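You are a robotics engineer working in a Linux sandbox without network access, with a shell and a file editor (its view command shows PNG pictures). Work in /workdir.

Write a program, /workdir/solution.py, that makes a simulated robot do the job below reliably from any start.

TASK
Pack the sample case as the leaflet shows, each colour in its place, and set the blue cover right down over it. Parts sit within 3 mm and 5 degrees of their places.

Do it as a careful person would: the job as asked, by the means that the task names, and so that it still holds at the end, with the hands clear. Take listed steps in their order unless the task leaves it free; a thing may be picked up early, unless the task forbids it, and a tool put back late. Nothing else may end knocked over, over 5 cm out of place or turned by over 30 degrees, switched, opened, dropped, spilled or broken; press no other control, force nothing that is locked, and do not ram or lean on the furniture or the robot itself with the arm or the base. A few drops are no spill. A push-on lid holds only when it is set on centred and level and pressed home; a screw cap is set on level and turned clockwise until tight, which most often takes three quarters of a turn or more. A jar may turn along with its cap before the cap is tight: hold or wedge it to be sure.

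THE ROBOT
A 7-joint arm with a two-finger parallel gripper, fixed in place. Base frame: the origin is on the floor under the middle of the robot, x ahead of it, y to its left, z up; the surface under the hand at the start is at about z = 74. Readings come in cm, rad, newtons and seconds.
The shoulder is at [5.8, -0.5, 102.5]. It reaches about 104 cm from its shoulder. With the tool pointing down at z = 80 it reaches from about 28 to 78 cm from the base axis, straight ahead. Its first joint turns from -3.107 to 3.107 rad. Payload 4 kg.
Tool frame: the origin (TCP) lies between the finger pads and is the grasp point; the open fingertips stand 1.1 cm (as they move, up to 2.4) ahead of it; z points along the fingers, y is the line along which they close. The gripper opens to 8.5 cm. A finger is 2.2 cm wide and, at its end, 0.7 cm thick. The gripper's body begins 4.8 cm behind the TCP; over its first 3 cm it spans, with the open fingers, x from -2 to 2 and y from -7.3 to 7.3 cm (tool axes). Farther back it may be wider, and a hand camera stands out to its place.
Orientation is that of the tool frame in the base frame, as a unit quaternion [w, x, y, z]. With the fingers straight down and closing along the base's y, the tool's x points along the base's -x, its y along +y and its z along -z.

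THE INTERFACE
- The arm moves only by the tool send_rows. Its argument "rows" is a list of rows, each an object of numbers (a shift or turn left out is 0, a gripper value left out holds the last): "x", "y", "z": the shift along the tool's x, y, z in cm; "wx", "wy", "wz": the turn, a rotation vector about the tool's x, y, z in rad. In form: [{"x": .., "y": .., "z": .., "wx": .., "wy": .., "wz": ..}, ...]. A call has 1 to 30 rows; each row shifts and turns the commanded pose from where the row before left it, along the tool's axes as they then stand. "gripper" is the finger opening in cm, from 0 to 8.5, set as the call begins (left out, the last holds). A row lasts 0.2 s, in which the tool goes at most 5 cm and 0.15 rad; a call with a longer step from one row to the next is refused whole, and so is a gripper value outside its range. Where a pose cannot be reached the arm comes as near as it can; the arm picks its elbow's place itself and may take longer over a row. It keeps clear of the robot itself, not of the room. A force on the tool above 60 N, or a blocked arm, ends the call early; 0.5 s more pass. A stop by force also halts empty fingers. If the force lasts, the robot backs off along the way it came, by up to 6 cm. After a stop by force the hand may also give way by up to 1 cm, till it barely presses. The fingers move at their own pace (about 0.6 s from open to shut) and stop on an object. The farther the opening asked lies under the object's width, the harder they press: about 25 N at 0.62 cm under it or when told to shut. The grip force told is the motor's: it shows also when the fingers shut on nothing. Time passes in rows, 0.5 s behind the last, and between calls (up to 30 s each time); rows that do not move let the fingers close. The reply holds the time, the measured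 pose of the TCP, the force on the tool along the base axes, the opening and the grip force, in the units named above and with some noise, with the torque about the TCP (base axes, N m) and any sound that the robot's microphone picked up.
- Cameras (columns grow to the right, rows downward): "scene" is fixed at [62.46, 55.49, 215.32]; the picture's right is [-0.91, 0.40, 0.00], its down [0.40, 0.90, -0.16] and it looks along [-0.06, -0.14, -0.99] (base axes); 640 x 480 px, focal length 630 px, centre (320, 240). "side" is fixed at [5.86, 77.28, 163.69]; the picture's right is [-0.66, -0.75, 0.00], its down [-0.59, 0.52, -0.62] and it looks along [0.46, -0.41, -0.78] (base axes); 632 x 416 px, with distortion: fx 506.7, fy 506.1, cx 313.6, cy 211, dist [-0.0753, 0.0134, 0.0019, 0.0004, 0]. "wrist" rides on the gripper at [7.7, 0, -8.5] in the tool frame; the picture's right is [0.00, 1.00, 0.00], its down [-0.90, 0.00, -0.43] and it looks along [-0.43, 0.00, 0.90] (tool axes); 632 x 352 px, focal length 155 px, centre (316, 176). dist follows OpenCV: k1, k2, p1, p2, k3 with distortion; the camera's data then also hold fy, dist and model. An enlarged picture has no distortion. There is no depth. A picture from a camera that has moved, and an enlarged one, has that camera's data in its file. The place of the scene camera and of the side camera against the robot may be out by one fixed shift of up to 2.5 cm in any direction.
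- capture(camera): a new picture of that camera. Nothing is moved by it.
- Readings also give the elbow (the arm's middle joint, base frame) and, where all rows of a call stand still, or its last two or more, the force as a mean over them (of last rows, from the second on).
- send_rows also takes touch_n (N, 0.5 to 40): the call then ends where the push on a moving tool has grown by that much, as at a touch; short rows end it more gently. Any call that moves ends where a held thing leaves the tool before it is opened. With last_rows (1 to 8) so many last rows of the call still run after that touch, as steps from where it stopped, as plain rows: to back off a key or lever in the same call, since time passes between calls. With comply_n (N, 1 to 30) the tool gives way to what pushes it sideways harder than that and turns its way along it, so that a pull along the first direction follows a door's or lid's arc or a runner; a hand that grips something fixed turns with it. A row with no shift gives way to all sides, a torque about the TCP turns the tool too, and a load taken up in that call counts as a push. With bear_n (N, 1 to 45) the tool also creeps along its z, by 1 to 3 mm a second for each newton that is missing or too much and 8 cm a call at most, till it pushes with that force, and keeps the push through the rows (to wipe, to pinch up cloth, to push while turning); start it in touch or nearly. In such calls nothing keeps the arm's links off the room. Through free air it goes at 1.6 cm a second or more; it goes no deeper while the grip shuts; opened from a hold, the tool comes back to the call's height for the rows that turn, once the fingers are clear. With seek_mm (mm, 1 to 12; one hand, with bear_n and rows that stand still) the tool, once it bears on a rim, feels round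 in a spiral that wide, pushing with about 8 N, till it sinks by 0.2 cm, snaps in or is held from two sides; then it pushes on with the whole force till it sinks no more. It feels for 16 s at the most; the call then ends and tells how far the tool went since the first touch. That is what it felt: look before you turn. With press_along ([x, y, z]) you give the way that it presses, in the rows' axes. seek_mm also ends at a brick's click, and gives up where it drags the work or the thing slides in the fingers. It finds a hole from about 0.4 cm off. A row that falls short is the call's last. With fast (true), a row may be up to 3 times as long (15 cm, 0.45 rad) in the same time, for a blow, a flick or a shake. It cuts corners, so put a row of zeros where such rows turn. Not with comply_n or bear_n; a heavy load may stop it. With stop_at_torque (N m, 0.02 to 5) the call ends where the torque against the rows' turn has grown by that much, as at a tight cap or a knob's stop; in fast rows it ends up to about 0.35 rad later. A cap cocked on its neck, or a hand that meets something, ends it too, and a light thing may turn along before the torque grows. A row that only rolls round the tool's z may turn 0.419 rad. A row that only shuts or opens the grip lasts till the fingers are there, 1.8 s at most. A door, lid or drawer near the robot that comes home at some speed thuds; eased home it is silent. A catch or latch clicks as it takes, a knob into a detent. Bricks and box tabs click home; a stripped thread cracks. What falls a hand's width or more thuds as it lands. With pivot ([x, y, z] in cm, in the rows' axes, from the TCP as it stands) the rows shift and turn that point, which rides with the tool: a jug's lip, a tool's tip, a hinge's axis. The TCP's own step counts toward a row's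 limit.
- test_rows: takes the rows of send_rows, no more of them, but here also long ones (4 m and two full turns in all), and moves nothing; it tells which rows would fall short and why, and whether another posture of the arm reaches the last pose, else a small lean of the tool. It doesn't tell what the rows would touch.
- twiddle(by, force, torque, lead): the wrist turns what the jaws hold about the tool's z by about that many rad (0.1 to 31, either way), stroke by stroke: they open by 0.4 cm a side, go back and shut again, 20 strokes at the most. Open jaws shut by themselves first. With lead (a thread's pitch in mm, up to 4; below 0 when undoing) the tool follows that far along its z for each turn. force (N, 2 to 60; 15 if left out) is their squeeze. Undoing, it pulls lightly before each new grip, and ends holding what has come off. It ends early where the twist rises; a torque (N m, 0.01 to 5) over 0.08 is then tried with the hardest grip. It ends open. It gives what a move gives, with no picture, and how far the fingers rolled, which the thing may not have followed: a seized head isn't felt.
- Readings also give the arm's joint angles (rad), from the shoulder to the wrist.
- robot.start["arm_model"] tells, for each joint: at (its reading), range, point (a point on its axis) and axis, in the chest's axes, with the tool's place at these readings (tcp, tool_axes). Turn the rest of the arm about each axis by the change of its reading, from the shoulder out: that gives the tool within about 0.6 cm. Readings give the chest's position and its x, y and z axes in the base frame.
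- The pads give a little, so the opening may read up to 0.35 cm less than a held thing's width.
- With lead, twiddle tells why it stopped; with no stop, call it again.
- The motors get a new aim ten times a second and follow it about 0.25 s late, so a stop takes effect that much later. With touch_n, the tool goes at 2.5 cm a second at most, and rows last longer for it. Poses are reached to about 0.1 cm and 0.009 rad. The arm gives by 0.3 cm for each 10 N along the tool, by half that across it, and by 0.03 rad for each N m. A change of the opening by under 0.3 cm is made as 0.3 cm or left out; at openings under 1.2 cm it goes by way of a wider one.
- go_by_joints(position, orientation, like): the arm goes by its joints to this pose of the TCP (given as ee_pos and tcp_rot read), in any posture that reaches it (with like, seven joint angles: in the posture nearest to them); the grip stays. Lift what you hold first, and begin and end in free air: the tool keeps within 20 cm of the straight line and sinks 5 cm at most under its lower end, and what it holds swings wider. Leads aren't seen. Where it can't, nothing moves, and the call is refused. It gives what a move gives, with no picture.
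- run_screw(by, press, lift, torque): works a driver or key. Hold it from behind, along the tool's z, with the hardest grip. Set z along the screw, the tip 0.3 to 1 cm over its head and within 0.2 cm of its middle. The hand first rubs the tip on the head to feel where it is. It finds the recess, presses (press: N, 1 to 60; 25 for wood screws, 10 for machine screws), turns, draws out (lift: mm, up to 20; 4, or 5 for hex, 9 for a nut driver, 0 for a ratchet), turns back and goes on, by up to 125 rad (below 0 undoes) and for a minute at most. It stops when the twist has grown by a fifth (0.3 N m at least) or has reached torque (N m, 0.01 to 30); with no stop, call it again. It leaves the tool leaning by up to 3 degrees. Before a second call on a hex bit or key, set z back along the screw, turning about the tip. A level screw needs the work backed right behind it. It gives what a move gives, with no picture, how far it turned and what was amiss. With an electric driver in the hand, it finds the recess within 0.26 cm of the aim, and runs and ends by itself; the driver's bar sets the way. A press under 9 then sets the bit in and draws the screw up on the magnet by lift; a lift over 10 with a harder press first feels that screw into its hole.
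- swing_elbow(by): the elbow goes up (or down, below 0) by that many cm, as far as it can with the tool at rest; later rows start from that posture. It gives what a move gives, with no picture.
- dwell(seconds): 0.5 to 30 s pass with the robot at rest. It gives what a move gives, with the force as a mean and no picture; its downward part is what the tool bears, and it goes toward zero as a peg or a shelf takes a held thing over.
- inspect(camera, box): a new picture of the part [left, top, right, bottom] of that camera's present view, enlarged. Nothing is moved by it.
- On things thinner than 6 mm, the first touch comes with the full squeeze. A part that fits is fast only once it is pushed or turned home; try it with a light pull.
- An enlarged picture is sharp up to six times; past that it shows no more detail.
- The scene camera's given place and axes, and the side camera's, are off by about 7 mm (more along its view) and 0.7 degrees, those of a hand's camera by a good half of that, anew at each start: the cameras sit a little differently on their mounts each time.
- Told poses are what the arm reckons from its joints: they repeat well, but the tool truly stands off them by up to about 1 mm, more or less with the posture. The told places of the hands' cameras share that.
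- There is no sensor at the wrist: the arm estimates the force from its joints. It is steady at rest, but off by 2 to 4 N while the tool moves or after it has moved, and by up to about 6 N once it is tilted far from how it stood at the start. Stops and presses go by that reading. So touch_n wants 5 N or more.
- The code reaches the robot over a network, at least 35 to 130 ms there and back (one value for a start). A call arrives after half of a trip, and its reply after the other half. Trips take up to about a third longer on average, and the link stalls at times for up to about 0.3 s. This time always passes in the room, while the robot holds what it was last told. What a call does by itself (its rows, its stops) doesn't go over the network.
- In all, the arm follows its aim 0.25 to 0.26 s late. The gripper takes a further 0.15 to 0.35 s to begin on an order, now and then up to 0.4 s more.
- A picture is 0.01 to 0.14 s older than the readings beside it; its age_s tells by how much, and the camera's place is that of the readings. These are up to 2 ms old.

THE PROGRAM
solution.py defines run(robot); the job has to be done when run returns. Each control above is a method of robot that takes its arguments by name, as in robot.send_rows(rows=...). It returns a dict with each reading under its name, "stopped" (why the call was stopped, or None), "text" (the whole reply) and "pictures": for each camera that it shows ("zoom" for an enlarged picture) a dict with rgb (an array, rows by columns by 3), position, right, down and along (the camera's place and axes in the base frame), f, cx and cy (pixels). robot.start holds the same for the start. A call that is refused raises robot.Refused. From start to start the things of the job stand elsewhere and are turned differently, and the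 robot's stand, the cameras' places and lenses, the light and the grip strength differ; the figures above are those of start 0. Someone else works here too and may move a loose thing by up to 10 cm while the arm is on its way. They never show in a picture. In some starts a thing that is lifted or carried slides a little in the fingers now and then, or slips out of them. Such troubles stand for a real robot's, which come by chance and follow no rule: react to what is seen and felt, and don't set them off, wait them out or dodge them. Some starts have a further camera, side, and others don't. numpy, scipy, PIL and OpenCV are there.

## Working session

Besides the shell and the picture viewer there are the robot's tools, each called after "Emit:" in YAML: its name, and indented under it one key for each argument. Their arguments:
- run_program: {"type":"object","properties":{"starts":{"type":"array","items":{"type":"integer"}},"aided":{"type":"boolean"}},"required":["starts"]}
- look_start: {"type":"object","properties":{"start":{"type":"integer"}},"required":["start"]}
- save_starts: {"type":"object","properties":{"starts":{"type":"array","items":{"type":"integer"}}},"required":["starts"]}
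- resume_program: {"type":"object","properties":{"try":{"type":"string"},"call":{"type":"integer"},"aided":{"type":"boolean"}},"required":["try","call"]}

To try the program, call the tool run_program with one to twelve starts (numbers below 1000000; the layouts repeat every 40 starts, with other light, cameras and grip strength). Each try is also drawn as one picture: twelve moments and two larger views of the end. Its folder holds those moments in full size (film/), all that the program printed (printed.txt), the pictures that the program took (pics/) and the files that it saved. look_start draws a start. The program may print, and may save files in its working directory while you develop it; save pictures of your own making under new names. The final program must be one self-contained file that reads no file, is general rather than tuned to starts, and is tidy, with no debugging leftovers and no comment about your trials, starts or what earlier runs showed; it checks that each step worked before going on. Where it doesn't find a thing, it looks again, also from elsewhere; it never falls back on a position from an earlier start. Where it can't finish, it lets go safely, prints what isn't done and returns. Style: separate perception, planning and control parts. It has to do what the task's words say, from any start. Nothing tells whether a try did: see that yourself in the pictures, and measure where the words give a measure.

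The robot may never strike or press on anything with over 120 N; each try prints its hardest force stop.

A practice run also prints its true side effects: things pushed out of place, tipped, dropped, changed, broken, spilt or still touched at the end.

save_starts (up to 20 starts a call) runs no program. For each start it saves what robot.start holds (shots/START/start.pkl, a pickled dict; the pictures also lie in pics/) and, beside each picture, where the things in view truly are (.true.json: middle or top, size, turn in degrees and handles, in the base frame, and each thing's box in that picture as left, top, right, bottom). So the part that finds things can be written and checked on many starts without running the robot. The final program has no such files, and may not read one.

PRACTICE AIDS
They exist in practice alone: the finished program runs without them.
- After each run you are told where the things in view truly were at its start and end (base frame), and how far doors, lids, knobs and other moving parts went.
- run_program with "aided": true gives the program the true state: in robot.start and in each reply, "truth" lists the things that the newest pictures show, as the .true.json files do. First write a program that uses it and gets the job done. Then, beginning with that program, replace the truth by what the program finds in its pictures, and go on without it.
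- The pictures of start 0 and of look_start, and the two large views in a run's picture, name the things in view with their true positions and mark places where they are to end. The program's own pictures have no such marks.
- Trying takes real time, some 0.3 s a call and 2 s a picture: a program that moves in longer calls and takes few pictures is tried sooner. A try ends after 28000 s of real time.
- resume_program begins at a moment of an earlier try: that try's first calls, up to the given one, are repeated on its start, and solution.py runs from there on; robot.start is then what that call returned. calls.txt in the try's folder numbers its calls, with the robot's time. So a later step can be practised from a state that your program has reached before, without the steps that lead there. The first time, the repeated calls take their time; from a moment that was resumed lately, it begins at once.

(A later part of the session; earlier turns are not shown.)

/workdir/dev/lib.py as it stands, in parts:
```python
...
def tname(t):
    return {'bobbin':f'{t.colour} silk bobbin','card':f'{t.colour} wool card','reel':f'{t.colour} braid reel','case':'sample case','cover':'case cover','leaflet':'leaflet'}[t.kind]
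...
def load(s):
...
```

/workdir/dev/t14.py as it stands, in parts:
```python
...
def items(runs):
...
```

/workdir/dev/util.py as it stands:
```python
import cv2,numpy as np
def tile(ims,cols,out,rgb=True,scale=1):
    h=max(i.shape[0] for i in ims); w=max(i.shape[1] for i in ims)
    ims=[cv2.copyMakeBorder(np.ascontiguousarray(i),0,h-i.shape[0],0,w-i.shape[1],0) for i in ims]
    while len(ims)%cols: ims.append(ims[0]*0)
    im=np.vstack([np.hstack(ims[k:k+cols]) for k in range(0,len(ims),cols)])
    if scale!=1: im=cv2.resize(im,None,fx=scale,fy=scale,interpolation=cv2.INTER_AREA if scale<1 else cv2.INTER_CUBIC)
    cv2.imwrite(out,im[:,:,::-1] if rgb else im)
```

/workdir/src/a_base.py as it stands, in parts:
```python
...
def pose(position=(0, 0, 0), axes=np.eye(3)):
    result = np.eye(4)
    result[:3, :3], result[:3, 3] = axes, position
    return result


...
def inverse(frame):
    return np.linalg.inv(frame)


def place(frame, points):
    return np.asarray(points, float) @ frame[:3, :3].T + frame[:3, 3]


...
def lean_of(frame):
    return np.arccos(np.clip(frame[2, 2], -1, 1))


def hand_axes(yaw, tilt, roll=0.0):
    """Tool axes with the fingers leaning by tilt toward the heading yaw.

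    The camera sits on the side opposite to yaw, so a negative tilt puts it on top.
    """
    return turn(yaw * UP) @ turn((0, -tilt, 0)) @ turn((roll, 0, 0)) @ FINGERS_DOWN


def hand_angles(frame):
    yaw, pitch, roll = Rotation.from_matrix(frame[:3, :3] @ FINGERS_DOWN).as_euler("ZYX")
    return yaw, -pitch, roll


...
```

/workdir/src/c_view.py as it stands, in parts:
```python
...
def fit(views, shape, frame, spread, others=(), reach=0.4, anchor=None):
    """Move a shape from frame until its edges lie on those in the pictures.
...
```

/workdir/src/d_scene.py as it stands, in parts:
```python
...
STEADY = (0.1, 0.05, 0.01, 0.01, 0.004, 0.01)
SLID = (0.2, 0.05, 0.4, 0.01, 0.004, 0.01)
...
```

```bash
cd /workdir && cat src/h_job.py
```

```text
class Pilot:
    """Takes the hand, and the thing it holds, about the table and clear of everything."""

    def __init__(self, hand, scene):
        self.hand, self.arm, self.scene = hand, hand.arm, scene
        self.held, self.grasp = None, None

    def held_frame(self):
        return self.hand.frame @ inverse(self.grasp.hand)

    def _skin(self):
        skin = hand_skin(self.hand.opening)
        if self.held:
            load = place(inverse(self.grasp.hand), skin_of(self.held.shape.solids, 2.0))
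            skin = np.vstack([skin, load])
        return skin

    def floor(self):
        """The height above which the hand and its load pass over everything but the leaflet."""
        tops = [self.scene.table + (7.0 if self.held is self.scene.cover else 9.2)]
        tops += [corners_of([solid])[:, 2].max()
                 for solid in self.scene.solids(self.scene.leaflet, self.held)]
        return max(tops) + 1.5

    def _headroom(self, frame, skin):
        """The cover is given a wide berth: it may have been shifted since it was last seen."""
        scene = self.scene
        berth = [replace(solid, half=solid.half + (10, 10, 0)) for solid in scene.cover.solids()]
        return headroom(place(frame, skin), scene.solids(scene.leaflet, self.held) + berth,
                        scene.table)

    def over(self, frame):
        """The frame, raised to the height for moving about. A part is carried low."""
        if self.held in self.scene.parts:
            return raised(frame, max(0.0, -self._headroom(frame, self._skin())))
        return aloft(frame, self._skin(), self.floor())

    def rise(self, top=None):
        top = self.over(self.hand.aim) if top is None else top
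        if top[2, 3] > self.hand.aim[2, 3] + 0.1:
            self.hand.follow(eased(self.hand.aim, top))

    def _ways(self, target):
        """Lists of frames that lead from above the hand to above target, best first."""
        skin, floor = self._skin(), self.floor()
        start, end = (aloft(frame, skin, floor) for frame in (self.hand.aim, target))
        for route in islice(routes(self.arm, start, end, skin, self.scene.solids(self.held),
                                   floor), 5):
            frames = [start, *route]
            if self.held in self.scene.parts:
                heights = np.array([frame[2, 3] - self._headroom(frame, skin) for frame in frames])
                heights[[0, -1]] = np.maximum(heights[[0, -1]], [self.hand.aim[2, 3], target[2, 3]])
                low = skimming(frames, heights)
                shells = np.array([place(frame, skin) for frame in low])
                if self.arm.follows(low) and clearance(shells, self.scene.leaflet.solids()) > 1.0:
                    yield low
            yield frames

    def _sweep(self, target):
        for top, *frames in self._ways(target):
            if self.hand.can_follow([top, *frames]):
                self.rise(top)
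                self.hand.follow(frames + line(frames[-1], target, 2.0))
                return True
        return False

    def _swing(self, target):
        """Go well up and then by the joints, which may change the arm's posture."""
        hand, arm, lookout = self.hand, self.arm, self.scene.table + LOOKOUT

        def stops_over(frame):
            return [arm.drawn_in(raised(frame, lift * max(0.0, lookout - frame[2, 3])), 62)
                    for lift in (1.0, 0.7, 0.4)]

        self.rise(aloft(hand.aim, self._skin(), self.floor()))
        for stop in stops_over(hand.aim):
            if hand.can_follow(line(hand.aim, stop, 2.0)):
                hand.go(stop)
                break
        for stop in sorted(stops_over(target), key=lambda stop: arm.ease(stop) < 0):
            if hand.swing_to(stop):
                hand.go(aloft(target, self._skin(), self.floor()))
                if hand.aim[2, 3] > target[2, 3] + 0.3:
                    hand.go(target)
                return True
        return False

    def travel(self, target):
        """Go up, and over everything, to the place above target."""
        target = self.over(target)
        if np.abs(target - self.hand.aim).max() < 0.01:
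            return
        in_posture = self.held or self.hand.elbow_up()
        ways = (self._sweep, self._swing) if in_posture else (self._swing, self._sweep)
        if not any(way(target) for way in ways):
            raise Trouble("the arm finds no way")

    def look_at(self, points, distance, facing=UP, spin=np.pi):
        """Bring the hand camera in front of the points and take a picture of them."""
        for scale in (1.0, 1.3, 1.7):
            for frame in viewpoints(self.arm, points, scale * distance, self.scene.solids(self.held),
                                    self.floor() + 1.0, facing, spin):
                self.travel(frame)
                return self.hand.picture(points)
        raise Trouble("there is no place to look from")


# =============================================================================
# The job
# =============================================================================


class Scout:
    """Goes and looks: keeps the scene up to date."""
    # Radius, azimuth from the middle of the work area and tilt (degrees) of the places to look from.
    SURVEY = [(40, 17, 0), (40, -38, 0), (62, -38, -22), (62, -9, -22), (62, 20, -22)]
    WIDER = [(62, 48, -22), (42, 62, 0), (50, 5, 0), (50, -22, 0), (42, -80, 0), (62, -66, -22)]

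    def __init__(self, pilot, overhead):
        self.pilot, self.hand, self.arm, self.scene = pilot, pilot.hand, pilot.arm, pilot.scene
        eye, along = np.array(overhead["position"]), np.array(overhead["along"])
        self.heading = self.arm.polar(eye + along * (NOMINAL_TABLE - eye[2]) / along[2])[1]

    def _view_from(self, radius, offset, tilt):
        azimuth = self.heading + np.radians(offset)
        self.pilot.travel(pose(self.arm.point(radius, azimuth, self.scene.table + LOOKOUT),
                               hand_axes(azimuth + np.pi, np.radians(tilt))))
        return self.hand.picture(box=self.hand.window)

    def survey(self):
        """Find all things, and on the way find out how the hand camera really sits."""
        scene, wider = self.scene, list(self.WIDER)
        views = [self._view_from(*stop) for stop in self.SURVEY]

        def find(things, slack):
            missing = scene.search_all(views, things, slack)
            while missing and wider:
                views.append(self._view_from(*wider.pop(0)))
                missing = scene.search_all(views[-1:], missing, slack)

        find([scene.leaflet, scene.case, scene.cover, scene.rack], 0.7)
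        if scene.case.frame is None or scene.leaflet.frame is None:
            raise Trouble("the case or the leaflet was not found")
        self._calibrate(views)
        for thing in (scene.leaflet, scene.cover, scene.rack):
            if thing.frame is not None:
                scene.search(views, thing, corners_of(thing.solids()).mean(0), 14.0)
        find(scene.parts, 0.05)
        scene.area = ConvexHull(corners_of(scene.solids())[:, :2]).equations

    def _calibrate(self, survey_views):
        case, views = self.scene.case, []
        for side, spin in ((1.2, 4.4), (-1.2, 1.9), (np.pi, np.pi), (0.0, 1.0), (2.4, 5.2)):
            azimuth = self.arm.polar(case.frame[:3, 3])[1] + np.pi + side
            facing = unit(UP + 0.55 * np.array([np.cos(azimuth), np.sin(azimuth), 0]))
            views.append(self.pilot.look_at(corners_of(case.solids()), 27.0, facing, spin))
            before = case.frame
            if not self.scene.search(views[-1:], case, case.frame[:3, 3], 3.0, 0.7):
                self.find_again(case, 0.7)
            if np.linalg.norm(case.frame[:2, 3] - before[:2, 3]) > 2.0:
                views, survey_views = views[-1:], []
        found = calibrate(views + survey_views, self.scene)
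        if found is None:
            raise Trouble("the hand camera could not be calibrated")
        self.hand.mount_error, case.frame, _ = found
        self.scene.table = case.frame[2, 3]
        for view in survey_views:
            view.correct(self.hand.mount_error)

    def read_leaflet(self):
        for distance, rise, spin in ((36, 0.4, np.pi), (30, 0.0, 2.4), (42, 0.9, 3.9)):
            sheet = self.scene.leaflet.frame @ SHEET_ON_EASEL
            views = [self.pilot.look_at(place(sheet, rectangle((40, 21), (0, -2, 0))), distance,
                                        unit(sheet[:3, 2] + rise * UP), spin)]
            for size, middle in (((26, 6), (4, 5.5, 0)), ((12, 8), (-13, -8, 0))):
                views.append(self.hand.picture(place(sheet, rectangle(size, middle))))
            if self.scene.read_leaflet(views):
                return
            self.scene.search(views[:1], self.scene.leaflet, sheet[:3, 3], 25.0)
        raise Trouble("the leaflet could not be read")

    def _wide_views(self, thing):
        """Views round the place where the thing was last known, then of the whole table."""
        if thing.frame is not None:
            last = np.r_[corners_of(thing.solids()).mean(0)[:2], self.scene.table]
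            for distance, spin in ((30, np.pi), (42, 1.7), (42, 4.6)):
                yield self.pilot.look_at(last + 0.45 * distance * spokes(8), distance, UP, spin)
        for stop in self.SURVEY + self.WIDER:
            yield self._view_from(*stop)

    def _look_closely(self, thing, point):
        size = 18.0 if thing is self.scene.cover else 7.5
        azimuth = self.arm.polar(point)[1] + np.pi
        views = [self.pilot.look_at(point + size * spokes(8), 15 + size, unit(UP + 0.6 * np.array(
            [np.cos(azimuth + side), np.sin(azimuth + side), 0]) * slant), spin)
            for side, slant, spin in ((0, 0, np.pi), (1.2, 1, 4.2), (-1.2, 1, 2.1))]
        return self.scene.search_fallen(views, thing, point)

    def find_again(self, thing, slack=0.05):
        """Search till the thing is found. One that can be carried may lie anywhere and anyhow."""
        scene, checked = self.scene, []
        thing.lost = True
        for view in self._wide_views(thing):
            if thing.kind not in SIZES:
                if scene.search([view], thing, slack=slack):
                    return
                continue
            points = [point + UP for point in scene.suspects(view, thing)
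                      if self.arm.polar(point)[0] < 92][:2]
            if scene.seems_unmoved(view, thing):
                points.insert(0, place(thing.frame, thing.middle))
            for point in points:
                if all(np.linalg.norm(point - other) > 4.0 for other in checked):
                    checked.append(point)
                    if self._look_closely(thing, point):
                        return
        raise Trouble(f"the {thing} was not found")

    def check_bulky(self):
        """See that the cover and the case, which can get in the hand's way, are where they were."""
        scene = self.scene
        for thing in (scene.cover, scene.case):
            if not (scene.cover.lost or scene.cover_off_table()):
                corners = corners_of(thing.solids())
                view = self.pilot.look_at(np.vstack([corners + 7 * way for way in spokes(4)]), 34.0)
                thing.lost = not (scene.confirm(view, thing)
                                  or scene.search([view], thing, corners.mean(0), 14.0, sure=0.65))

    def check_round(self, thing, middle):
        """From above the thing, see that it and its loose neighbours are where they were."""
        scene = self.scene
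        view = self.hand.picture(middle + (16 if thing is scene.cover else 9) * spokes(8))
        moved = [other for other in (scene.case, scene.cover, *scene.parts)
                 if other is not thing and not other.lost and not other.packed
                 and clearance(middle, other.solids()) < 10
                 and scene.share_in_view(view, other) > 0.6 and not scene.confirm(view, other)]
        if not scene.confirm(view, thing):
            moved.append(thing)
        for other in moved:
            other.lost = not scene.search([view], other, other.frame[:3, 3], 14.0, sure=0.65)
        if moved:
            raise Trouble(f"the {moved[0]} has moved")

    def check_packed(self, things):
        """Look at the case from both ends. A thing not seen in its place is no longer packed."""
        scene, case, views = self.scene, self.scene.case, []
        for side in (-1, 1):
            facing = unit(UP + 0.5 * side * case.frame[:3, 0] - 0.3 * case.frame[:3, 1])
            views.append(self.pilot.look_at(corners_of(case.solids() + things[-1].solids()),
                                            30.0, facing))
        if scene.cover not in things and not any([scene.confirm(view, case) for view in views]):
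            case.lost = True
            raise Trouble("the case has moved")
        for thing in things:
            if not scene.seated(views, thing):
                thing.packed, thing.lost = False, True


class Handler:
    """Picks things up and sets them down."""

    def __init__(self, pilot, planner, scout):
        self.pilot, self.planner, self.scout = pilot, planner, scout
        self.hand, self.scene = pilot.hand, pilot.scene

    def _holds(self):
        width = self.pilot.grasp.width
        return abs(self.hand.opening - width + 0.1) < min(0.45, width / 2)

    def _see_hold(self, *also):
        """Picture the held thing and the points. Tells the view, and whether the hold is sound."""
        pilot, thing = self.pilot, self.pilot.held
        thing.frame = pilot.held_frame()
        view = self.hand.picture(np.vstack([corners_of(thing.solids()), *also]))
        result = self.scene.in_hand(view, thing, pilot.grasp)
        sound = self._holds() and result.support > 0.35
        if sound:
            thing.frame = result.frame
            pilot.grasp = replace(pilot.grasp, hand=inverse(result.frame) @ view.hand)
        return view, sound

    def _check_hold(self, *also):
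        view, sound = self._see_hold(*also)
        if not sound:
            raise Trouble(f"the {self.pilot.held} is not held as it should be")
        return view

    def take(self, thing, grasp, frame):
        """Pick a thing up. frame is the one of its equivalent frames that the grasp is meant for."""
        hand, pilot = self.hand, self.pilot
        thing.frame = frame
        pilot.rise()
        hand.grip(grasp.approach)
        pilot.travel(frame @ grasp.hand)
        self.scout.check_round(thing, place(frame, grasp.contact))
        target = thing.frame @ grasp.hand
        above = aloft(target, finger_skin(grasp.approach),
                      corners_of(thing.solids())[:, 2].max() + 0.8)
        hand.go(raised(target, hand.aim[2, 3] - target[2, 3]))
        if hand.feel(above, 12, 0.5) or hand.feel(target, 10, 0.3):
            if hand.frame[2, 3] > target[2, 3] + 0.25:
                raise Trouble(f"the fingers met something on their way to the {thing}")
            hand.go(raised(hand.frame, 0.3))
        hand.grip(0.0)
        hold = centred(inverse(hand.frame) @ thing.frame, grasp)
        pilot.held, pilot.grasp = thing, replace(grasp, hand=inverse(hold))
        if not self._holds():
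            self.let_go()
            raise Trouble(f"the fingers missed the {thing}")

    def let_go(self):
        pilot = self.pilot
        pilot.held.frame, pilot.held = pilot.held_frame(), None
        self.hand.grip(min(max(pilot.grasp.release, self.hand.opening + 0.4), 8.5))
        pilot.rise()

    def stance(self, frames):
        """Of the frames for the held thing, the one that suits the hand best."""
        pilot = self.pilot
        _, frame = self.planner.best_stance(pilot.held, pilot.grasp, frames)
        if frame is None:
            raise Trouble(f"the {pilot.held} cannot be set down as it is held")
        return frame

    def _approach(self, holder, seat):
        """Bring the held thing over its seat, with the holder freshly seen. Tells the way to sit."""
        pilot, scene, thing = self.pilot, self.scene, self.pilot.held
        for _ in range(4):
            goal = self.stance(equivalents(thing.kind, holder.frame @ seat))
            stop, before = pilot.over(goal @ pilot.grasp.hand), holder.frame
            pilot.travel(self.planner.vantage(thing, pilot.grasp, holder, stop))
            view = self._check_hold(corners_of(holder.solids()))
            if not (scene.confirm(view, holder)
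                    or scene.search([view], holder, holder.frame[:3, 3], 14.0)):
                self.scout.find_again(holder)
            seat = inverse(before) @ goal
            target = pilot.over(holder.frame @ seat @ pilot.grasp.hand)
            if np.abs(target - stop).max() < 0.4:
                pilot.travel(target)
                return seat
        raise Trouble(f"the {thing} could not be brought over its place")

    def _lower_into(self, holder, seat, depth, search_mm):
        """Lower the held thing by depth into its seat. Tells whether it went in."""
        hand, pilot, scene = self.hand, self.pilot, self.scene

        def target(height):
            return raised(holder.frame @ seat, height) @ pilot.grasp.hand

        def gap():
            return pilot.held_frame()[2, 3] - (holder.frame @ seat)[2, 3]

        if hand.feel(target(depth + 0.6), 12, 0.5):
            return False
        view = self._check_hold(place(holder.frame @ seat, 5.0 * spokes(8) + depth * UP))
        if pilot.held is not scene.cover and not scene.refine(view, holder):
            return False
        hand.go(target(depth + 0.35))
        hand.feel(target(-0.2), 8, 0.1)
        if gap() > SEATED:
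            hand.seek(8, search_mm)
        return gap() < 2 * SEATED

    def insert(self, holder, seat, depth):
        """Set the held thing into its seat, which is given in the holder's frame, and let go."""
        thing = self.pilot.held
        for search_mm in (2, 3, 4):
            seat = self._approach(holder, seat)
            if self._lower_into(holder, seat, depth, search_mm):
                self.let_go()
                thing.frame = holder.frame @ seat
                return
        raise Trouble(f"the {thing} would not go into its place")

    def set_down(self, goal):
        """Stand the held thing on the table."""
        self.pilot.travel(goal @ self.pilot.grasp.hand)
        self._see_hold()
        self.put_down(goal @ self.pilot.grasp.hand)

    def put_down(self, target):
        """Lower the hand toward target till the held thing stands on something, and let go."""
        if not self.hand.feel(raised(target, 1.0), 10, 0.4):
            self.hand.feel(raised(target, -0.3), 7, 0.1)
        self.let_go()

    def free_hand(self, into_rack=True):
        """Get rid of what is held: a card goes back into the rack, anything else onto the table."""
        pilot, thing = self.pilot, self.pilot.held
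        self.hand.wait(1.0)
        if self.hand.opening < min(0.45, pilot.grasp.width / 2):
            thing.lost = True
            self.let_go()
        elif into_rack and thing.kind == "card" and not self.scene.rack.lost:
            self.insert(self.scene.rack, self.scene.free_rack_seat(), RACK[2] - RACK_FLOOR)
        else:
            self.set_down(self.planner.parking(thing, pilot.grasp, pilot.held_frame()))

    def straighten(self, card):
        """Put the fingertips on a card that leans in its slot, and draw it upright."""
        hand, target = self.hand, self.planner.fingertips_on(card)
        self.pilot.rise()
        hand.grip(0.0)
        self.pilot.travel(target)
        if hand.feel(raised(target, 0.5), 10, 0.5) or not hand.feel(raised(target, -0.6), 6, 0.1):
            raise Trouble(f"the top of the {card} was not where it was seen")
        hand.go(pose(-0.8 * SIZES["card"][2] * card.frame[:3, 2] * (1, 1, 0)) @ hand.aim, 0.1)
        self.pilot.rise()


class Job:
    """Does what is due, step by step, till the case is packed and covered."""
    PATIENCE = 24       # steps in a row that may pass without one more thing being packed
    NUDGES = 8          # how often cards may be righted

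    def __init__(self, robot):
        self.scene, self.hand = Scene(), Hand(robot, Arm(robot.start))
        self.planner, self.pilot = Planner(self.hand.arm, self.scene), Pilot(self.hand, self.scene)
        self.scout = Scout(self.pilot, robot.start["pictures"]["scene"])
        self.handler = Handler(self.pilot, self.planner, self.scout)
        self.failures = (Trouble, robot.Refused)
        self.setbacks, self.in_doubt, self.nudges = 0, False, 0

    def _move(self, thing, direct=True):
        """Bring a thing to its place in the case, or to a spot from where it can be taken there."""
        scene, handler = self.scene, self.handler
        grasp, frame, stopover = self.planner.next_move(thing, direct)
        handler.take(thing, grasp, frame)
        if stopover is not None:
            handler.set_down(handler.stance(equivalents(thing.kind, stopover, True)))
            return
        handler.insert(scene.case, thing.seat_in_case(), PEG[2] if thing.kind == "reel" else BLOCK[2])
        thing.packed = True
        if thing is not scene.cover:
            view = self.hand.picture(corners_of(scene.case.solids() + thing.solids()))
            if scene.confirm(view, scene.case) and scene.seated([view], thing):
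                return
        self.scout.check_packed([thing])

    def _step(self):
        scene, scout, cover = self.scene, self.scout, self.scene.cover
        lost = [thing for thing in (scene.case, cover, *scene.parts) if thing.lost]
        if scene.area is None:
            scout.survey()
        elif any(part.seat is None for part in scene.parts):
            scout.read_leaflet()
        elif self.pilot.held:
            self.handler.free_hand(into_rack=self.setbacks < 2)
        elif lost:
            scout.find_again(lost[0])
        elif self.in_doubt:
            self.in_doubt = False
            scout.check_bulky()
        elif scene.cover_off_table():
            self._move(cover, direct=False)
        elif not all(part.packed for part in scene.parts):
            self._move(scene.still_to_pack()[0])
        elif self._ready_for_cover():
            self._move(cover)

    def _ready_for_cover(self):
        """Check all parts once more, and right the cards that lean."""
        self.scout.check_packed(self.scene.parts)
        leaning = self.scene.leaning_cards()[:max(0, self.NUDGES - self.nudges)]
        for card in leaning:
            self.nudges += 1
            self.handler.straighten(card)
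        return not leaning and all(part.packed for part in self.scene.parts)

    def _attempt(self, step):
        try:
            step()
            self.setbacks = 0
        except self.failures as failure:
            print(f"Setback: {failure}.")
            self.setbacks, self.in_doubt = self.setbacks + 1, True

    def work(self):
        fewest, idle = len(self.scene.still_to_pack()), 0
        while fewest and idle < self.PATIENCE:
            self._attempt(self._step)
            left = len(self.scene.still_to_pack())
            fewest, idle = min(fewest, left), 0 if left < fewest else idle + 1

    def withdraw(self):
        """Set down whatever is still held, and take the open hand up and away."""
        pilot, hand = self.pilot, self.hand
        if pilot.held:
            self._attempt(self.handler.free_hand)
        if pilot.held:
            drop = corners_of(pilot.held.shape.solids) @ pilot.held_frame()[2, :3]
            lowest = pilot.held_frame()[2, 3] + drop.min()
            self._attempt(lambda: self.handler.put_down(raised(hand.aim, self.scene.table - lowest)))
        if not pilot.held:
            self._attempt(pilot.rise)
            self._attempt(lambda: hand.grip(8.5))


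def run(robot):
    job = Job(robot)
    try:
        job.work()
    finally:
        job.withdraw()
        left = job.scene.still_to_pack()
        print(f"Not in place: {', '.join(map(str, left))}." if left
              else "The case is packed and covered.")
```

```bash
cd /workdir && for f in trace.py drop.py sum.py rep.py mock.py mockall.sh t17.py t21.py ed.py; do echo "#### $f"; cat dev/$f; done; ls runs
```

```text
#### trace.py


# ---------------- development trace (not part of the final program) ----------------
import pickle,time,traceback,io,sys
np.set_printoptions(precision=3,suppress=True,linewidth=200)
_T=open('trace.txt','w'); _PICS=[]; _S={'truth':{},'t':0,'packer':None,'n':0}
def _log(*a): print(*a,file=_T,flush=True)
def _tname(t): return {'bobbin':f'{t.colour} silk bobbin','card':f'{t.colour} wool card','reel':f'{t.colour} braid reel','case':'sample case','cover':'case cover'}.get(t.kind)
def _terr(t):
    tr=_S['truth'].get(_tname(t))
    if tr is None or t.frame is None: return ''
    h={'bobbin':2.6,'card':2.8,'reel':1.0,'case':2.5,'cover':4.6}[t.kind]
    return f"truth-err {place(t.frame,(0,0,h))-tr['centre']} tilt {tr['tilt']}"
_View=View
class View(_View):
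    def __init__(s,picture,mount_error=np.zeros(6),opening=None):
        _View.__init__(s,picture,mount_error,opening); s.n=len(_PICS); P=_S['packer']
        _PICS.append(dict(pic={k:(cv2.imencode('.png',v)[1] if k=='rgb' else v) for k,v in picture.items()},mount=mount_error,opening=opening,fits=[],truth=dict(_S['truth']),
            things=[(t.kind,t.colour,t.frame,t.seat,t.packed) for t in P.scene.things],table=P.scene.table,held=P.pilot.held and (str(P.pilot.held),P.pilot.grasp.__dict__)))
        _log(f'  picture {s.n} zoom {s.focal/155:.1f}')
def _wrap(cls,name,show):
    f=getattr(cls,name)
    def g(self,*a,**k):
        t0=time.process_time()
        r=f(self,*a,**k); show(self,a,k,r,time.process_time()-t0); return r
    setattr(cls,name,g)
def _pre(cls,name,show):
    f=getattr(cls,name)
    def g(self,*a,**k): show(self,a,k); return f(self,*a,**k)
    setattr(cls,name,g)
_q=lambda r:'FAIL' if not r else f'sup {r.support:.2f} view {r.in_view:.2f} col {r.colour:.2f}'
_fit=fit
def fit(views,shape,frame,spread,others=(),reach=.4,anchor=None):
    r=_fit(views,shape,frame,spread,others,reach,anchor); _S['last']=r
    for v in views:
        p,_,_,seen=v.outline(shape.moved(r.frame),[*others,*v.screens]); _PICS[v.n]['fits'].append((v.project(p[seen]).astype('f2'),r.support))
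    return r
_wrap(Scene,'search',lambda s,a,k,r,t:_log('  search',a[1],_q(r),_terr(a[1]) if r else '',f'{t:.1f}s'))
def _confirm(f):
    def g(s,view,thing,*a,**k):
        b=thing.frame; r=f(s,view,thing,*a,**k); _log(' ',f.__name__,thing,'' if r else 'FAIL',_q(_S['last']),step_between(b,thing.frame) if r else '',_terr(thing)); return r
    return g
Scene.confirm=_confirm(Scene.confirm); Scene.refine=_confirm(Scene.refine)
_wrap(Scene,'search_fallen',lambda s,a,k,r,t:_log('  fallen',a[1],_q(r),_terr(a[1]) if r else '',f'lean {lean_of(r.frame):.2f}' if r else '',f'{t:.1f}s'))
_wrap(Scene,'in_hand',lambda s,a,k,r,t:_log('  in_hand',a[1],_q(r),step_between(a[0].hand@inverse(a[2].hand),r.frame),_terr(Thing(a[1].kind,a[1].colour,r.frame)),f'{t:.1f}s'))
_wrap(Scene,'read_leaflet',lambda s,a,k,r,t:_log('  leaflet',r,[(str(p),p.seat) for p in s.parts]))
_gr=lambda r:r and f"cost {r[0].cost:.2f} (array([{np.degrees(hand_angles(r[0].hand)[0]):.0f}, {np.degrees(hand_angles(r[0].hand)[1]):.0f}, 0])) {r[0].contact} w{r[0].width}"
_wrap(Planner,'stopover',lambda s,a,k,r,t:_log('STOPOVER',a[0],_gr(r),r and (r[2][:3,3],round(lean_of(r[2]),1)),f'{t:.1f}s'))
_wrap(Planner,'transfer',lambda s,a,k,r,t:_log('PLAN',a[0],_gr(r) or 'cost inf ',f'{t:.1f}s'))
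_cal=calibrate
def calibrate(*a): r=_cal(*a); _log('calibrate',r and (r[0],r[1][:3,3],r[2:])); return r
def _sent(s,a,k,r,t):
    R=s.reading; e=step_between(a[0][-1],s.frame); e=np.r_[a[0][-1][:3,:3]@e[:3],a[0][-1][:3,:3]@e[3:]]
    _log(f"    #{_S['n']} t{R['time']:.1f} rows {len(a[0])} {({x:y for x,y in k.items() if x!='press_along'}) or ''} at {s.frame[:3,3].round(2)} err {e} F {np.round(R['wrist_force'],1)} w {R['width']}",(r or '')[:70],*[l for l in R['text'].split('\n') if 'sound' in l.lower() or 'heard' in l.lower()])
_wrap(Hand,'_send',_sent)
_wrap(Hand,'swing_to',lambda s,a,k,r,t:_log('    swing',r,s.frame[:3,3],s.reading['joint angles']))
_wrap(Hand,'can_follow',lambda s,a,k,r,t:r or _log('    cannot follow'))
_wrap(Scene,'seated',lambda s,a,k,r,t:_log('  seated',a[1],r,_q(_S['last']),step_between(s.case.frame@a[1].seat_in_case(),a[1].frame),_terr(a[1])))
for _c,_n in product((Handler,Scout),('take','insert','let_go','find_again','survey','read_leaflet','set_down','free_hand','check_packed','check_bulky','straighten')):
    if hasattr(_c,_n): _pre(_c,_n,lambda s,a,k,n=_n:_log(n.upper(),*[x for x in a if isinstance(x,Thing)]))
_pre(Job,'__init__',lambda s,a,k:_S.update(packer=s))
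_pre(Trouble,'__init__',lambda s,a,k:_log('TROUBLE',*a))
class _Robot:
    def __init__(s,r): s._r=r
    def __getattr__(s,n):
        f=getattr(s._r,n)
        if not callable(f) or n=='Refused': return f
        def g(**k):
            r=f(**k); _S['n']+=1
            if r.get('truth') and r.get('pictures'): _S['truth']={t['name']:t for t in r['truth']}
            return r
        return g
_run=run
def run(robot):
    t0=time.time()
    try: _run(_Robot(robot))
    except Exception: _log(traceback.format_exc()); print(traceback.format_exc()[-300:])
    finally: pickle.dump(_PICS,open('pics.pkl','wb')); _log('END real',round(time.time()-t0),'cpu',round(time.process_time()))
#### drop.py


# ---------------- development: emulated drops (not part of the final program) ----------------
_D={'rng':None,'at':None,'P':{'bobbin':.3,'card':.35,'reel':.5,'cover':.5},'n':{}}
_take0=Handler.take
def _take(s,thing,grasp,frame):
    if _D['rng'] is None: _D['rng']=np.random.default_rng(int(np.asarray(s.hand.robot.start['pictures']['wrist']['rgb']).sum())+_SALT)
    _take0(s,thing,grasp,frame); r=_D['rng']
    _D['at']=r.uniform(-.15,1) if not _D['n'].get(thing) and r.random()<_D['P'][thing.kind] else None
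    _D['n'][thing]=1
Handler.take=_take
_SALT=1
_follow0=Hand.follow
def _follow(s,frames,**k):
    P=_S['packer'].pilot; who=sys._getframe(1).f_code.co_name
    if P.held and _D['at'] is not None and (who=='travel' or who=='rise' and _D['at']<0):
        i=len(frames)//2 if who=='rise' else int(max(0,_D['at'])*min(len(frames)-1,29)); _D['at']=None
        if i: s._send(frames[:i])
        _log('DROP',P.held,'from',P.held_frame()[:3,3].round(1))
        try: s._send(frames[i:i+4],gripper=min(8.5,s.opening+.9))
        except Trouble: pass
        s.grip(0.0); raise Trouble('what the fingers held has slipped out')
    _follow0(s,frames,**k)
Hand.follow=_follow
def _work(s):
    sc=s.scene; fewest,idle=len(sc.still_to_pack()),0
    while fewest:
        s._attempt(s._step); left=len(sc.still_to_pack())
        fewest,idle=min(fewest,left),0 if left<fewest else idle+1
        if idle>=10 or idle>=3 and s.setbacks>=2 and not s.pilot.held:
            lost=[t for t in sc.parts if t.lost]; t=(lost or sc.still_to_pack())[0]; _log('GIVEUP',t)
            if t is sc.cover or s.pilot.held or sc.area is None: return
            sc.parts.remove(t); idle=s.setbacks=0; fewest=len(sc.still_to_pack())
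            if t.lost: sc.things.remove(t)
Job.work=_work
#### sum.py
# short summary of runs: sum.py rundir...
import sys,re
for d in sys.argv[1:]:
    L=open(d+'/trace.txt').read().split('\n'); out=[]; drop=False
    for i,l in enumerate(L):
        if l.startswith('PLAN'):
            m=re.match(r'PLAN (.*) cost (\S+) (?:\(array\(\[\s*(\S+),\s*(\S+),)?',l); out.append(' |'+''.join(w[:2] for w in m[1].split())+(f'({m[4]})' if m[4] and abs(float(m[4]))>20 else '')+('e' if m[3] and abs(float(m[3]))>45 else ''))
        elif 'seek_mm' in l: out.append('s')
        elif l.startswith('DROP'): out.append(f'\n  L{i+1} '+l); drop=True
        elif 'slipped out' in l: out.append('' if drop else f'\n  L{i+1} REAL-SLIP'); drop=False
        elif l.startswith('FIND_AGAIN'): out.append(' F'+''.join(w[:2] for w in l.split()[1:]))
        elif l.startswith('STRAIGHTEN'): out.append(' STR'+l.split()[1][:2])
        elif l.startswith('STOPOVER'): out.append(' STOP')
        elif l.startswith('  fallen'):
            m=re.search(r'sup (\S+).*?(?:err (.*) tilt (\S+))? lean (\S+)',l); out.append(f" f({m[1]} lean {m[4]}"+(f" tilt {m[3]} e {max(abs(float(x)) for x in m[2].strip('[]').split()):.1f})" if m[2] else ')') if m else ' f-')
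        elif l.startswith(('TROUBLE','GIVEUP')): out.append(f'\n    L{i+1} '+l[:110].replace('TROUBLE ','')+' ')
        elif 'swing' in l and out: out.append('~')
        elif 'seated' in l and 'False' in l: out.append(f'\n    L{i+1} '+l[:170]+'\n   ')
        elif l.startswith(('END','Traceback')) or 'Error' in l: out.append(' '+l[:100])
    print(d,''.join(out))
#### rep.py
# rebuild the program's state at a saved picture
from mock import *
def state(run,n):
    P=pickle.load(open(f'/workdir/runs/{run}/pics.pkl','rb')); p=P[n]; s=int(run.split('start')[1])%40
    def view(n):
        q=P[n]; pic=dict(q['pic']); pic['rgb']=cv2.imdecode(pic['rgb'],1); return View(pic,q['mount'],q['opening'])
    st=pickle.load(open(f'/workdir/shots/{s}/start.pkl','rb'))
    J=Job(type('R',(),dict(start=st,Refused=KeyError))); J.hand.J=J; sc=J.scene; sc.table=p['table']
    known={(k,c):(f,seat,packed) for k,c,f,seat,packed in p['things']}
    for t in sc.things:
        t.frame,t.seat,t.packed=known.get((t.kind,t.colour),(None,None,False)); t.lost=t.frame is None
    v=view(n); J.hand.aim=v.hand; J.hand.op=p['opening']; J.hand.rows=1
    sc.area=ConvexHull(np.vstack([f[:2,3]+d for k,c,f,*_ in P[13]['things'] if f is not None for d in ((3,3),(-3,-3),(3,-3),(-3,3))])).equations
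    if p['held']: J.pilot.held=next(t for t in sc.things if str(t)==p['held'][0]); J.pilot.grasp=Grasp(**p['held'][1])
    return J,sc,view,P
def thing(sc,name): return next(t for t in sc.things if str(t)==name)
#### mock.py
# whole job on true layouts with a perfect arm and no pictures
from lib import *
import lib
class MHand(Hand):
    def __init__(s,robot,arm): s.arm=arm; s.aim=pose(robot.start['ee_pos'],FINGERS_DOWN); s.op=8.5; s.window=None; s.notes=[]; s.rows=0; s.J=None; s.H=[]
    frame=property(lambda s:s.aim); opening=property(lambda s:s.op)
    def elbow_up(s): return s.rows>0
    def can_follow(s,f): return s.arm.ease(f)>-.15
    def follow(s,f,**k):
        st=np.array([step_between(a,b) for a,b in zip([s.aim,*f],f)]); who=sys._getframe(1).f_code.co_name
        if np.linalg.norm(st[:,:3],axis=1).max()>5 or np.linalg.norm(st[:,3:],axis=1).max()>.15: s.notes.append('LONG')
        if s.arm.ease(f)<-.15: s.notes.append(f'ease{s.arm.ease(f):.2f}:{who}:{sys._getframe(2).f_code.co_name}')
        P=s.J.pilot
        if who=='travel' and P.held in P.scene.parts:
            fine=[g for a,b in zip([s.aim,*f],f) for g in line(a,b,.5)]; skin=np.vstack([P._skin(),place(inverse(P.grasp.hand),skin_of(P.held.shape.solids,.5))])
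            c=clearance(np.array([place(g,skin) for g in fine]),P.scene.solids(P.held))
            if c<.9: s.notes.append(f'close{c:.2f}:{P.held}')
            s.H+=[place(g,skin)[:,2].min()-74 for g in f]
        s.aim=f[-1]; s.rows+=len(f)
    def feel(s,t,*a): s.follow(line(s.aim,t,1)); return False
    def grip(s,o): s.op=o if o else s.J.want
    def wait(s,t): pass
    def swing_to(s,t):
        if s.rows: s.notes.append('swing:'+sys._getframe(2).f_code.co_name)
        s.aim=t; s.rows+=1
    def picture(s,*a,**k): return None
lib.Hand=MHand
def mock(s):
    sc,arm=true_scene(s); st=pickle.load(open(f'/workdir/shots/{s}/start.pkl','rb'))
    for t in list(sc.things):
        t.lost=False
        if t.frame is None: sc.things.remove(t); sc.parts.remove(t)
    sc.area=ConvexHull(corners_of(sc.solids())[:,:2]).equations
    old=lib.Scene; lib.Scene=lambda:sc
    J=Job(type('R',(),dict(start=st,Refused=KeyError))); lib.Scene=old; J.hand.J=J
    sc.confirm=sc.search=sc.seated=sc.read_leaflet=sc.refine=lambda *a,**k:True; sc.share_in_view=lambda *a:0
    def see(*a): J.pilot.held.frame=J.pilot.held_frame(); return None,True
    J.handler._see_hold=see
    take=J.handler.take
    def tk(t,g,f): J.want=g.width; take(t,g,f)
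    J.handler.take=tk
    van=J.planner.vantage
    def vn(t,g,h,o):
        r=van(t,g,h,o); d=np.linalg.norm(r[:3,3]-o[:3,3])
        if d>0 and t.kind!='cover': J.hand.notes.append(f'v{d:.0f}{t.kind[0]}{np.degrees(hand_angles(g.hand)[1]):.0f}')
        return r
    J.planner.vantage=vn
    return J
if __name__=='__main__':
  for s in map(int,sys.argv[1:]):
    J=mock(s); sc=J.scene; t0=time.time()
    try:
        for st in J.scout.SURVEY: J.scout._view_from(*st)
        lib.calibrate=lambda *a:(np.zeros(6),sc.case.frame,0)
        J.scout._calibrate([]); J.scout.read_leaflet(); J.work()
        for st in J.scout.SURVEY+J.scout.WIDER: J.scout._view_from(*st)
    except Trouble as e: print('FAILED',e)
    print(s,J.hand.rows,len(sc.still_to_pack()),np.percentile(J.hand.H,[25,50,75,100]).round(1),' '.join(J.hand.notes),f'{time.time()-t0:.0f}s',flush=True)
#### mockall.sh
cd /workdir/dev; (OMP_NUM_THREADS=1 python3 ${1:-mock.py} $(seq 0 19) > out/m0.txt 2>&1 &  OMP_NUM_THREADS=1 python3 ${1:-mock.py} $(seq 20 39) > out/m1.txt 2>&1; wait); cat out/m0.txt out/m1.txt | cut -c1-200 | uniq | head -${2:-70}
#### t17.py
from t14 import *
H={'bobbin':2.6,'card':2.8,'reel':1.0,'cover':4.6}
def ev(runs,verbose=False):
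    R={}
    for r in runs:
        P=pickle.load(open(r+'/pics.pkl','rb'))
        for _,n,v,sc,th,g in items([r]):
            tr=P[n]['truth'].get(tname(th))
            if not tr: continue
            base=v.hand@inverse(g.hand); res=sc.in_hand(v,th,g)
            e0=place(base,(0,0,H[th.kind]))-tr['centre']; e=place(res.frame,(0,0,H[th.kind]))-tr['centre']
            row=np.r_[np.hypot(*e0[:2]),e0[2],np.hypot(*e[:2]),e[2],np.degrees(lean_of(res.frame))-tr['tilt']]
            R.setdefault(th.kind,[]).append(row)
            if verbose and (row[2]>.15 or abs(row[3])>.2 or abs(row[4])>1.5): print(r[-10:],n,th,row.round(2),'tilt',tr['tilt'],round(res.support,2))
    for k in R: a=np.abs(np.array(R[k])); print(k,len(a),'med',np.median(a,0),'p90',np.percentile(a,90,0),'max',a.max(0))
if __name__=='__main__':
    runs=sys.argv[1:] or sorted(glob.glob('/workdir/runs/01[67]_start*'))
    print(pickle.load(open(runs[0]+'/pics.pkl','rb'))[20]['truth'].get('blue silk bobbin'))
    ev(runs,True)
#### t21.py
from rep import *
J,sc,view,P=state('018_start6',54); th=thing(sc,'teal card'); th.lost=True
V=[view(n) for n in (52,53,54)]; r=sc.search_fallen(V,th,np.array([50.2,20.5,77])); print(r.support,th.frame[:3],sc.case.frame[:3,3])
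print(J.planner.next_move(th)[0].width,J.planner.least_room)
#### ed.py
def sub(f,*pairs):
    f='/workdir/src/'+f; s=open(f).read()
    for a,b in zip(pairs[::2],pairs[1::2]):
        assert s.count(a)==1,(f,a,s.count(a)); s=s.replace(a,b)
    open(f,'w').write(s)
def cut(f,a,b,new):
    f='/workdir/src/'+f; s=open(f).read(); i=s.index(a); j=s.index(b,i) if b else len(s)
    open(f,'w').write(s[:i]+new+s[j:])
002_start1
004_start2
005_start2
006_start2
007_start2
008_start2
009_start1
009_start28
009_start31
010_start0
011_start0
012_start0
013_start0
014_start0
015_start0
015_start1
016_start0
016_start1
016_start2
017_start1
017_start2
017_start4
018_start3
018_start5
018_start6
018_start7
018_start8
018_start9
```

```bash
cd /workdir/dev && cat t14.py | head -30; cat lib.py | head -40; cat > t22.py <<'E'
from t14 import *
import lib
H={'bobbin':2.6,'card':2.8,'reel':1.0,'cover':4.6}
R={}
for r in sys.argv[1:]:
    P=pickle.load(open(r+'/pics.pkl','rb'))
    for _,n,v,sc,th,g in items([r]):
        tr=P[n]['truth'].get(tname(th))
        if not tr: continue
        expected=v.hand@inverse(g.hand)
        pads = pose(place(expected, g.contact), v.hand[:3, :3]); level = pose(pads[:3, 3], hand_axes(hand_angles(pads)[0], 0))
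        st=fit([v],th.shape,expected,STEADY,(),.25,level); sl=fit([v],th.shape,expected,SLID,(),.5,level)
        e=place(expected,(0,0,H[th.kind]))-tr['centre']; dt=abs(np.degrees(lean_of(expected))-tr['tilt'])
        R.setdefault(th.kind,[]).append((st.support,sl.support,np.linalg.norm(e),dt,st.edges))
        if max(st.support,sl.support)<.62 or dt>2.5: print(r[-10:],n,th,f'st {st.support:.2f} sl {sl.support:.2f} n {st.edges} e {e.round(2)} dt {dt:.1f} tilt {tr["tilt"]}')
for k,a in R.items():
    a=np.array(a); ok=(a[:,2]<.25)&(a[:,3]<2); print(k,len(a),ok.sum(),np.percentile(a[ok,0],[0,2,10,50]).round(2),np.percentile(a[ok,:2].max(1),[0,2,10,50]).round(2))
E
python3 t22.py /workdir/runs/01[678]_start* 2>&1 | tail -40
```

```text
# in-hand fits on saved pictures: false alarms, and simulated slides
from lib import *
import lib
def items(runs):
    for r in runs:
        P=pickle.load(open(r+'/pics.pkl','rb')); first=None; cnt=0
        for n,p in enumerate(P):
            if not p['held']: first=None; continue
            if first is None or first[0]!=p['held'][0]: first=p['held']; cnt=0
            cnt+=1
            if cnt>2: continue
            pic=dict(p['pic']); pic['rgb']=cv2.imdecode(pic['rgb'],1)
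            v=View(pic,p['mount'],p['opening']); name=first[0].split(); sc=Scene(); sc.table=p['table']
            for t,(k,c,f,seat,packed) in zip(sc.things,p['things']): t.frame,t.seat,t.packed,t.lost=f,seat,packed,f is None
            th=next(t for t in sc.things if str(t)==first[0]); g=Grasp(**first[1])
            if (v.hand@inverse(g.hand))[2,3]<75.5 or p['opening']<.3: continue
            yield r[-10:],n,v,sc,th,g
if __name__=='__main__':
    runs=sys.argv[1:] or glob.glob('/workdir/runs/01[67]_start*')
    R={}
    for r,n,v,sc,th,g in items(runs):
        base=v.hand@inverse(g.hand); res=sc.in_hand(v,th,g); e=step_between(base,res.frame)
        R.setdefault((th.kind,'none'),[]).append(np.r_[np.hypot(*e[:2]),abs(e[2]),np.hypot(*e[3:5]),res.support])
        if np.hypot(*e[3:5])>.02 or abs(e[2])>.1: print('false',r,n,th,e,round(res.support,2))
        else: base=res.frame
        pads=pose(place(base,g.contact),v.hand[:3,:3])
        for name,d in (('z3',(0,0,-.3,0,0,0)),('z6',(0,0,-.6,0,0,0)),('x4',(.4,0,0,0,0,0)),('t4',(0,0,0,0,.07,0)),('t-4',(0,0,0,0,-.07,0)),('t10z',(0,0,-.5,0,.17,0))):
            wrong=nudged(pads,np.array(d,float))@inverse(pads)@base
            res=sc.in_hand(v,th,replace(g,hand=inverse(wrong)@v.hand)); e=step_between(base,res.frame)
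            R.setdefault((th.kind,name),[]).append(np.r_[np.hypot(*e[:2]),abs(e[2]),np.hypot(*e[3:5]),res.support])
import sys,pickle,glob,json,time; sys.path.insert(0,'/workdir/dev')
from util import *
import os
for _f in sorted(glob.glob('/workdir/src/*.py')): exec(compile(open(_f).read(),_f,'exec'))
np.set_printoptions(precision=3,suppress=True,linewidth=170)
def truth0(s):
    R={}
    for f in glob.glob(f'/workdir/shots/{s}/pics/*.true.json'):
        T=json.load(open(f)); T=T if isinstance(T,list) else T.get('things',T)
        R.update({t['name']:t for t in T})
    return R
def tname(t):
    return {'bobbin':f'{t.colour} silk bobbin','card':f'{t.colour} wool card','reel':f'{t.colour} braid reel','case':'sample case','cover':'case cover','leaflet':'leaflet'}[t.kind]
def img(v): return np.ascontiguousarray((v.colours*255).clip(0,255).astype('u1'))
def draw(im,v,shape,others=(),col=(0,255,0),k=1):
    p,n,c,seen=v.outline(shape,others)
    for u,ok in zip(v.project(p),seen):
        if abs(u).max()<3000: cv2.circle(im,tuple(int(x) for x in (u*k-.5)*16),12,col if ok else (255,0,255),-1,cv2.LINE_AA,4)
    return im
def tframe(t): return upright([*t['centre'][:2],t['foot_top_z'][0]],np.radians(t['yaw']))
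def dimfit(items,build,p0,free,reach=.15,iters=6,pose_free=(0,1,5),verbose=True):
    """items: [(views,frame,others)], build(p)->Shape with stable row order. Fits named dims."""
    p=dict(p0); F=[it[1] for it in items]
    def pts(v,sh):
        points,along,side,rounding,contrast=np.split(sh.edges,[3,6,9,10],axis=1)
        sight=points-v.eye; ac=np.cross(along,sight); span=np.linalg.norm(ac,axis=1,keepdims=True)
        ac=unit(ac)*np.sign((ac*side).sum(1,keepdims=True)); g=np.clip(rounding/span,0,.9)
        return points+rounding*(np.sqrt(1-g*g)*ac-g*unit(sight-(sight*along).sum(1)[:,None]*along))
    for it in range(iters):
        M=[]; sh=build(p); rc=reach*(1-.7*it/iters)
        for k,(V,_,oth) in enumerate(items):
            s=sh.moved(F[k])
            for v in V:
                P,N,C,seen=v.outline(s,[*oth,*v.screens]); seen&=v.frames(P)
                if seen.sum()<5: continue
                A=pts(v,s); idx=np.array([np.abs(A-q).sum(1).argmin() for q in P[seen]])
                off,ok=find_edges(v,P[seen],N[seen],C[seen],max(2,rc*v.pixels_per_cm(P[seen].mean(0))))
                M.append((k,v,idx[ok],(v.project(P[seen])+off[:,None]*N[seen])[ok],N[seen][ok]))
        n=len(pose_free)
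        def fr(z,k): d=np.zeros(6); d[list(pose_free)]=z[len(free)+n*k:len(free)+n*k+n]; return nudged(F[k],d)
017_start1 19 blue bobbin st 0.69 sl 0.72 n 62 e [-0.03  0.01 -0.17] dt 2.9 tilt 93
017_start1 21 blue bobbin st 0.83 sl 0.79 n 78 e [-0.08  0.02 -0.02] dt 178.7 tilt 179
017_start1 22 blue bobbin st 0.88 sl 0.00 n 8 e [-0.07 -0.07  0.02] dt 110.1 tilt 145
017_start2 69 pink card st 0.68 sl 0.64 n 56 e [ 0.03 -0.06 -0.15] dt 3.7 tilt 4
017_start2 70 pink card st 0.64 sl 0.66 n 56 e [ 0.05 -0.07 -0.24] dt 3.2 tilt 1
018_start3 23 yellow bobbin st 0.83 sl 0.83 n 82 e [-0.06  0.   -0.24] dt 178.8 tilt 179
018_start7 14 blue bobbin st 0.10 sl 0.13 n 81 e [-0.86 -0.15  1.93] dt 22.0 tilt 22
018_start8 44 purple bobbin st 0.98 sl 0.95 n 87 e [0.11 0.   0.05] dt 179.9 tilt 180
018_start8 45 purple bobbin st 0.99 sl 0.97 n 87 e [ 0.15 -0.03  0.04] dt 180.0 tilt 180
018_start9 39 green bobbin st 0.83 sl 0.83 n 83 e [-0.08 -0.05 -0.04] dt 178.9 tilt 179
018_start9 40 green bobbin st 0.98 sl 0.98 n 82 e [-0.1  -0.02  0.  ] dt 178.8 tilt 179
018_start9 43 orange bobbin st 0.23 sl 0.22 n 77 e [-0.08 -0.11  2.03] dt 0.7 tilt 1
bobbin 112 90 [0.67 0.69 0.76 0.9 ] [0.71 0.72 0.78 0.91]
card 67 54 [0.62 0.63 0.75 0.91] [0.69 0.74 0.86 0.96]
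reel 47 46 [0.73 0.78 0.81 0.9 ] [0.81 0.82 0.85 0.92]
cover 13 12 [0.73 0.74 0.8  0.94] [0.9  0.9  0.91 0.96]
```

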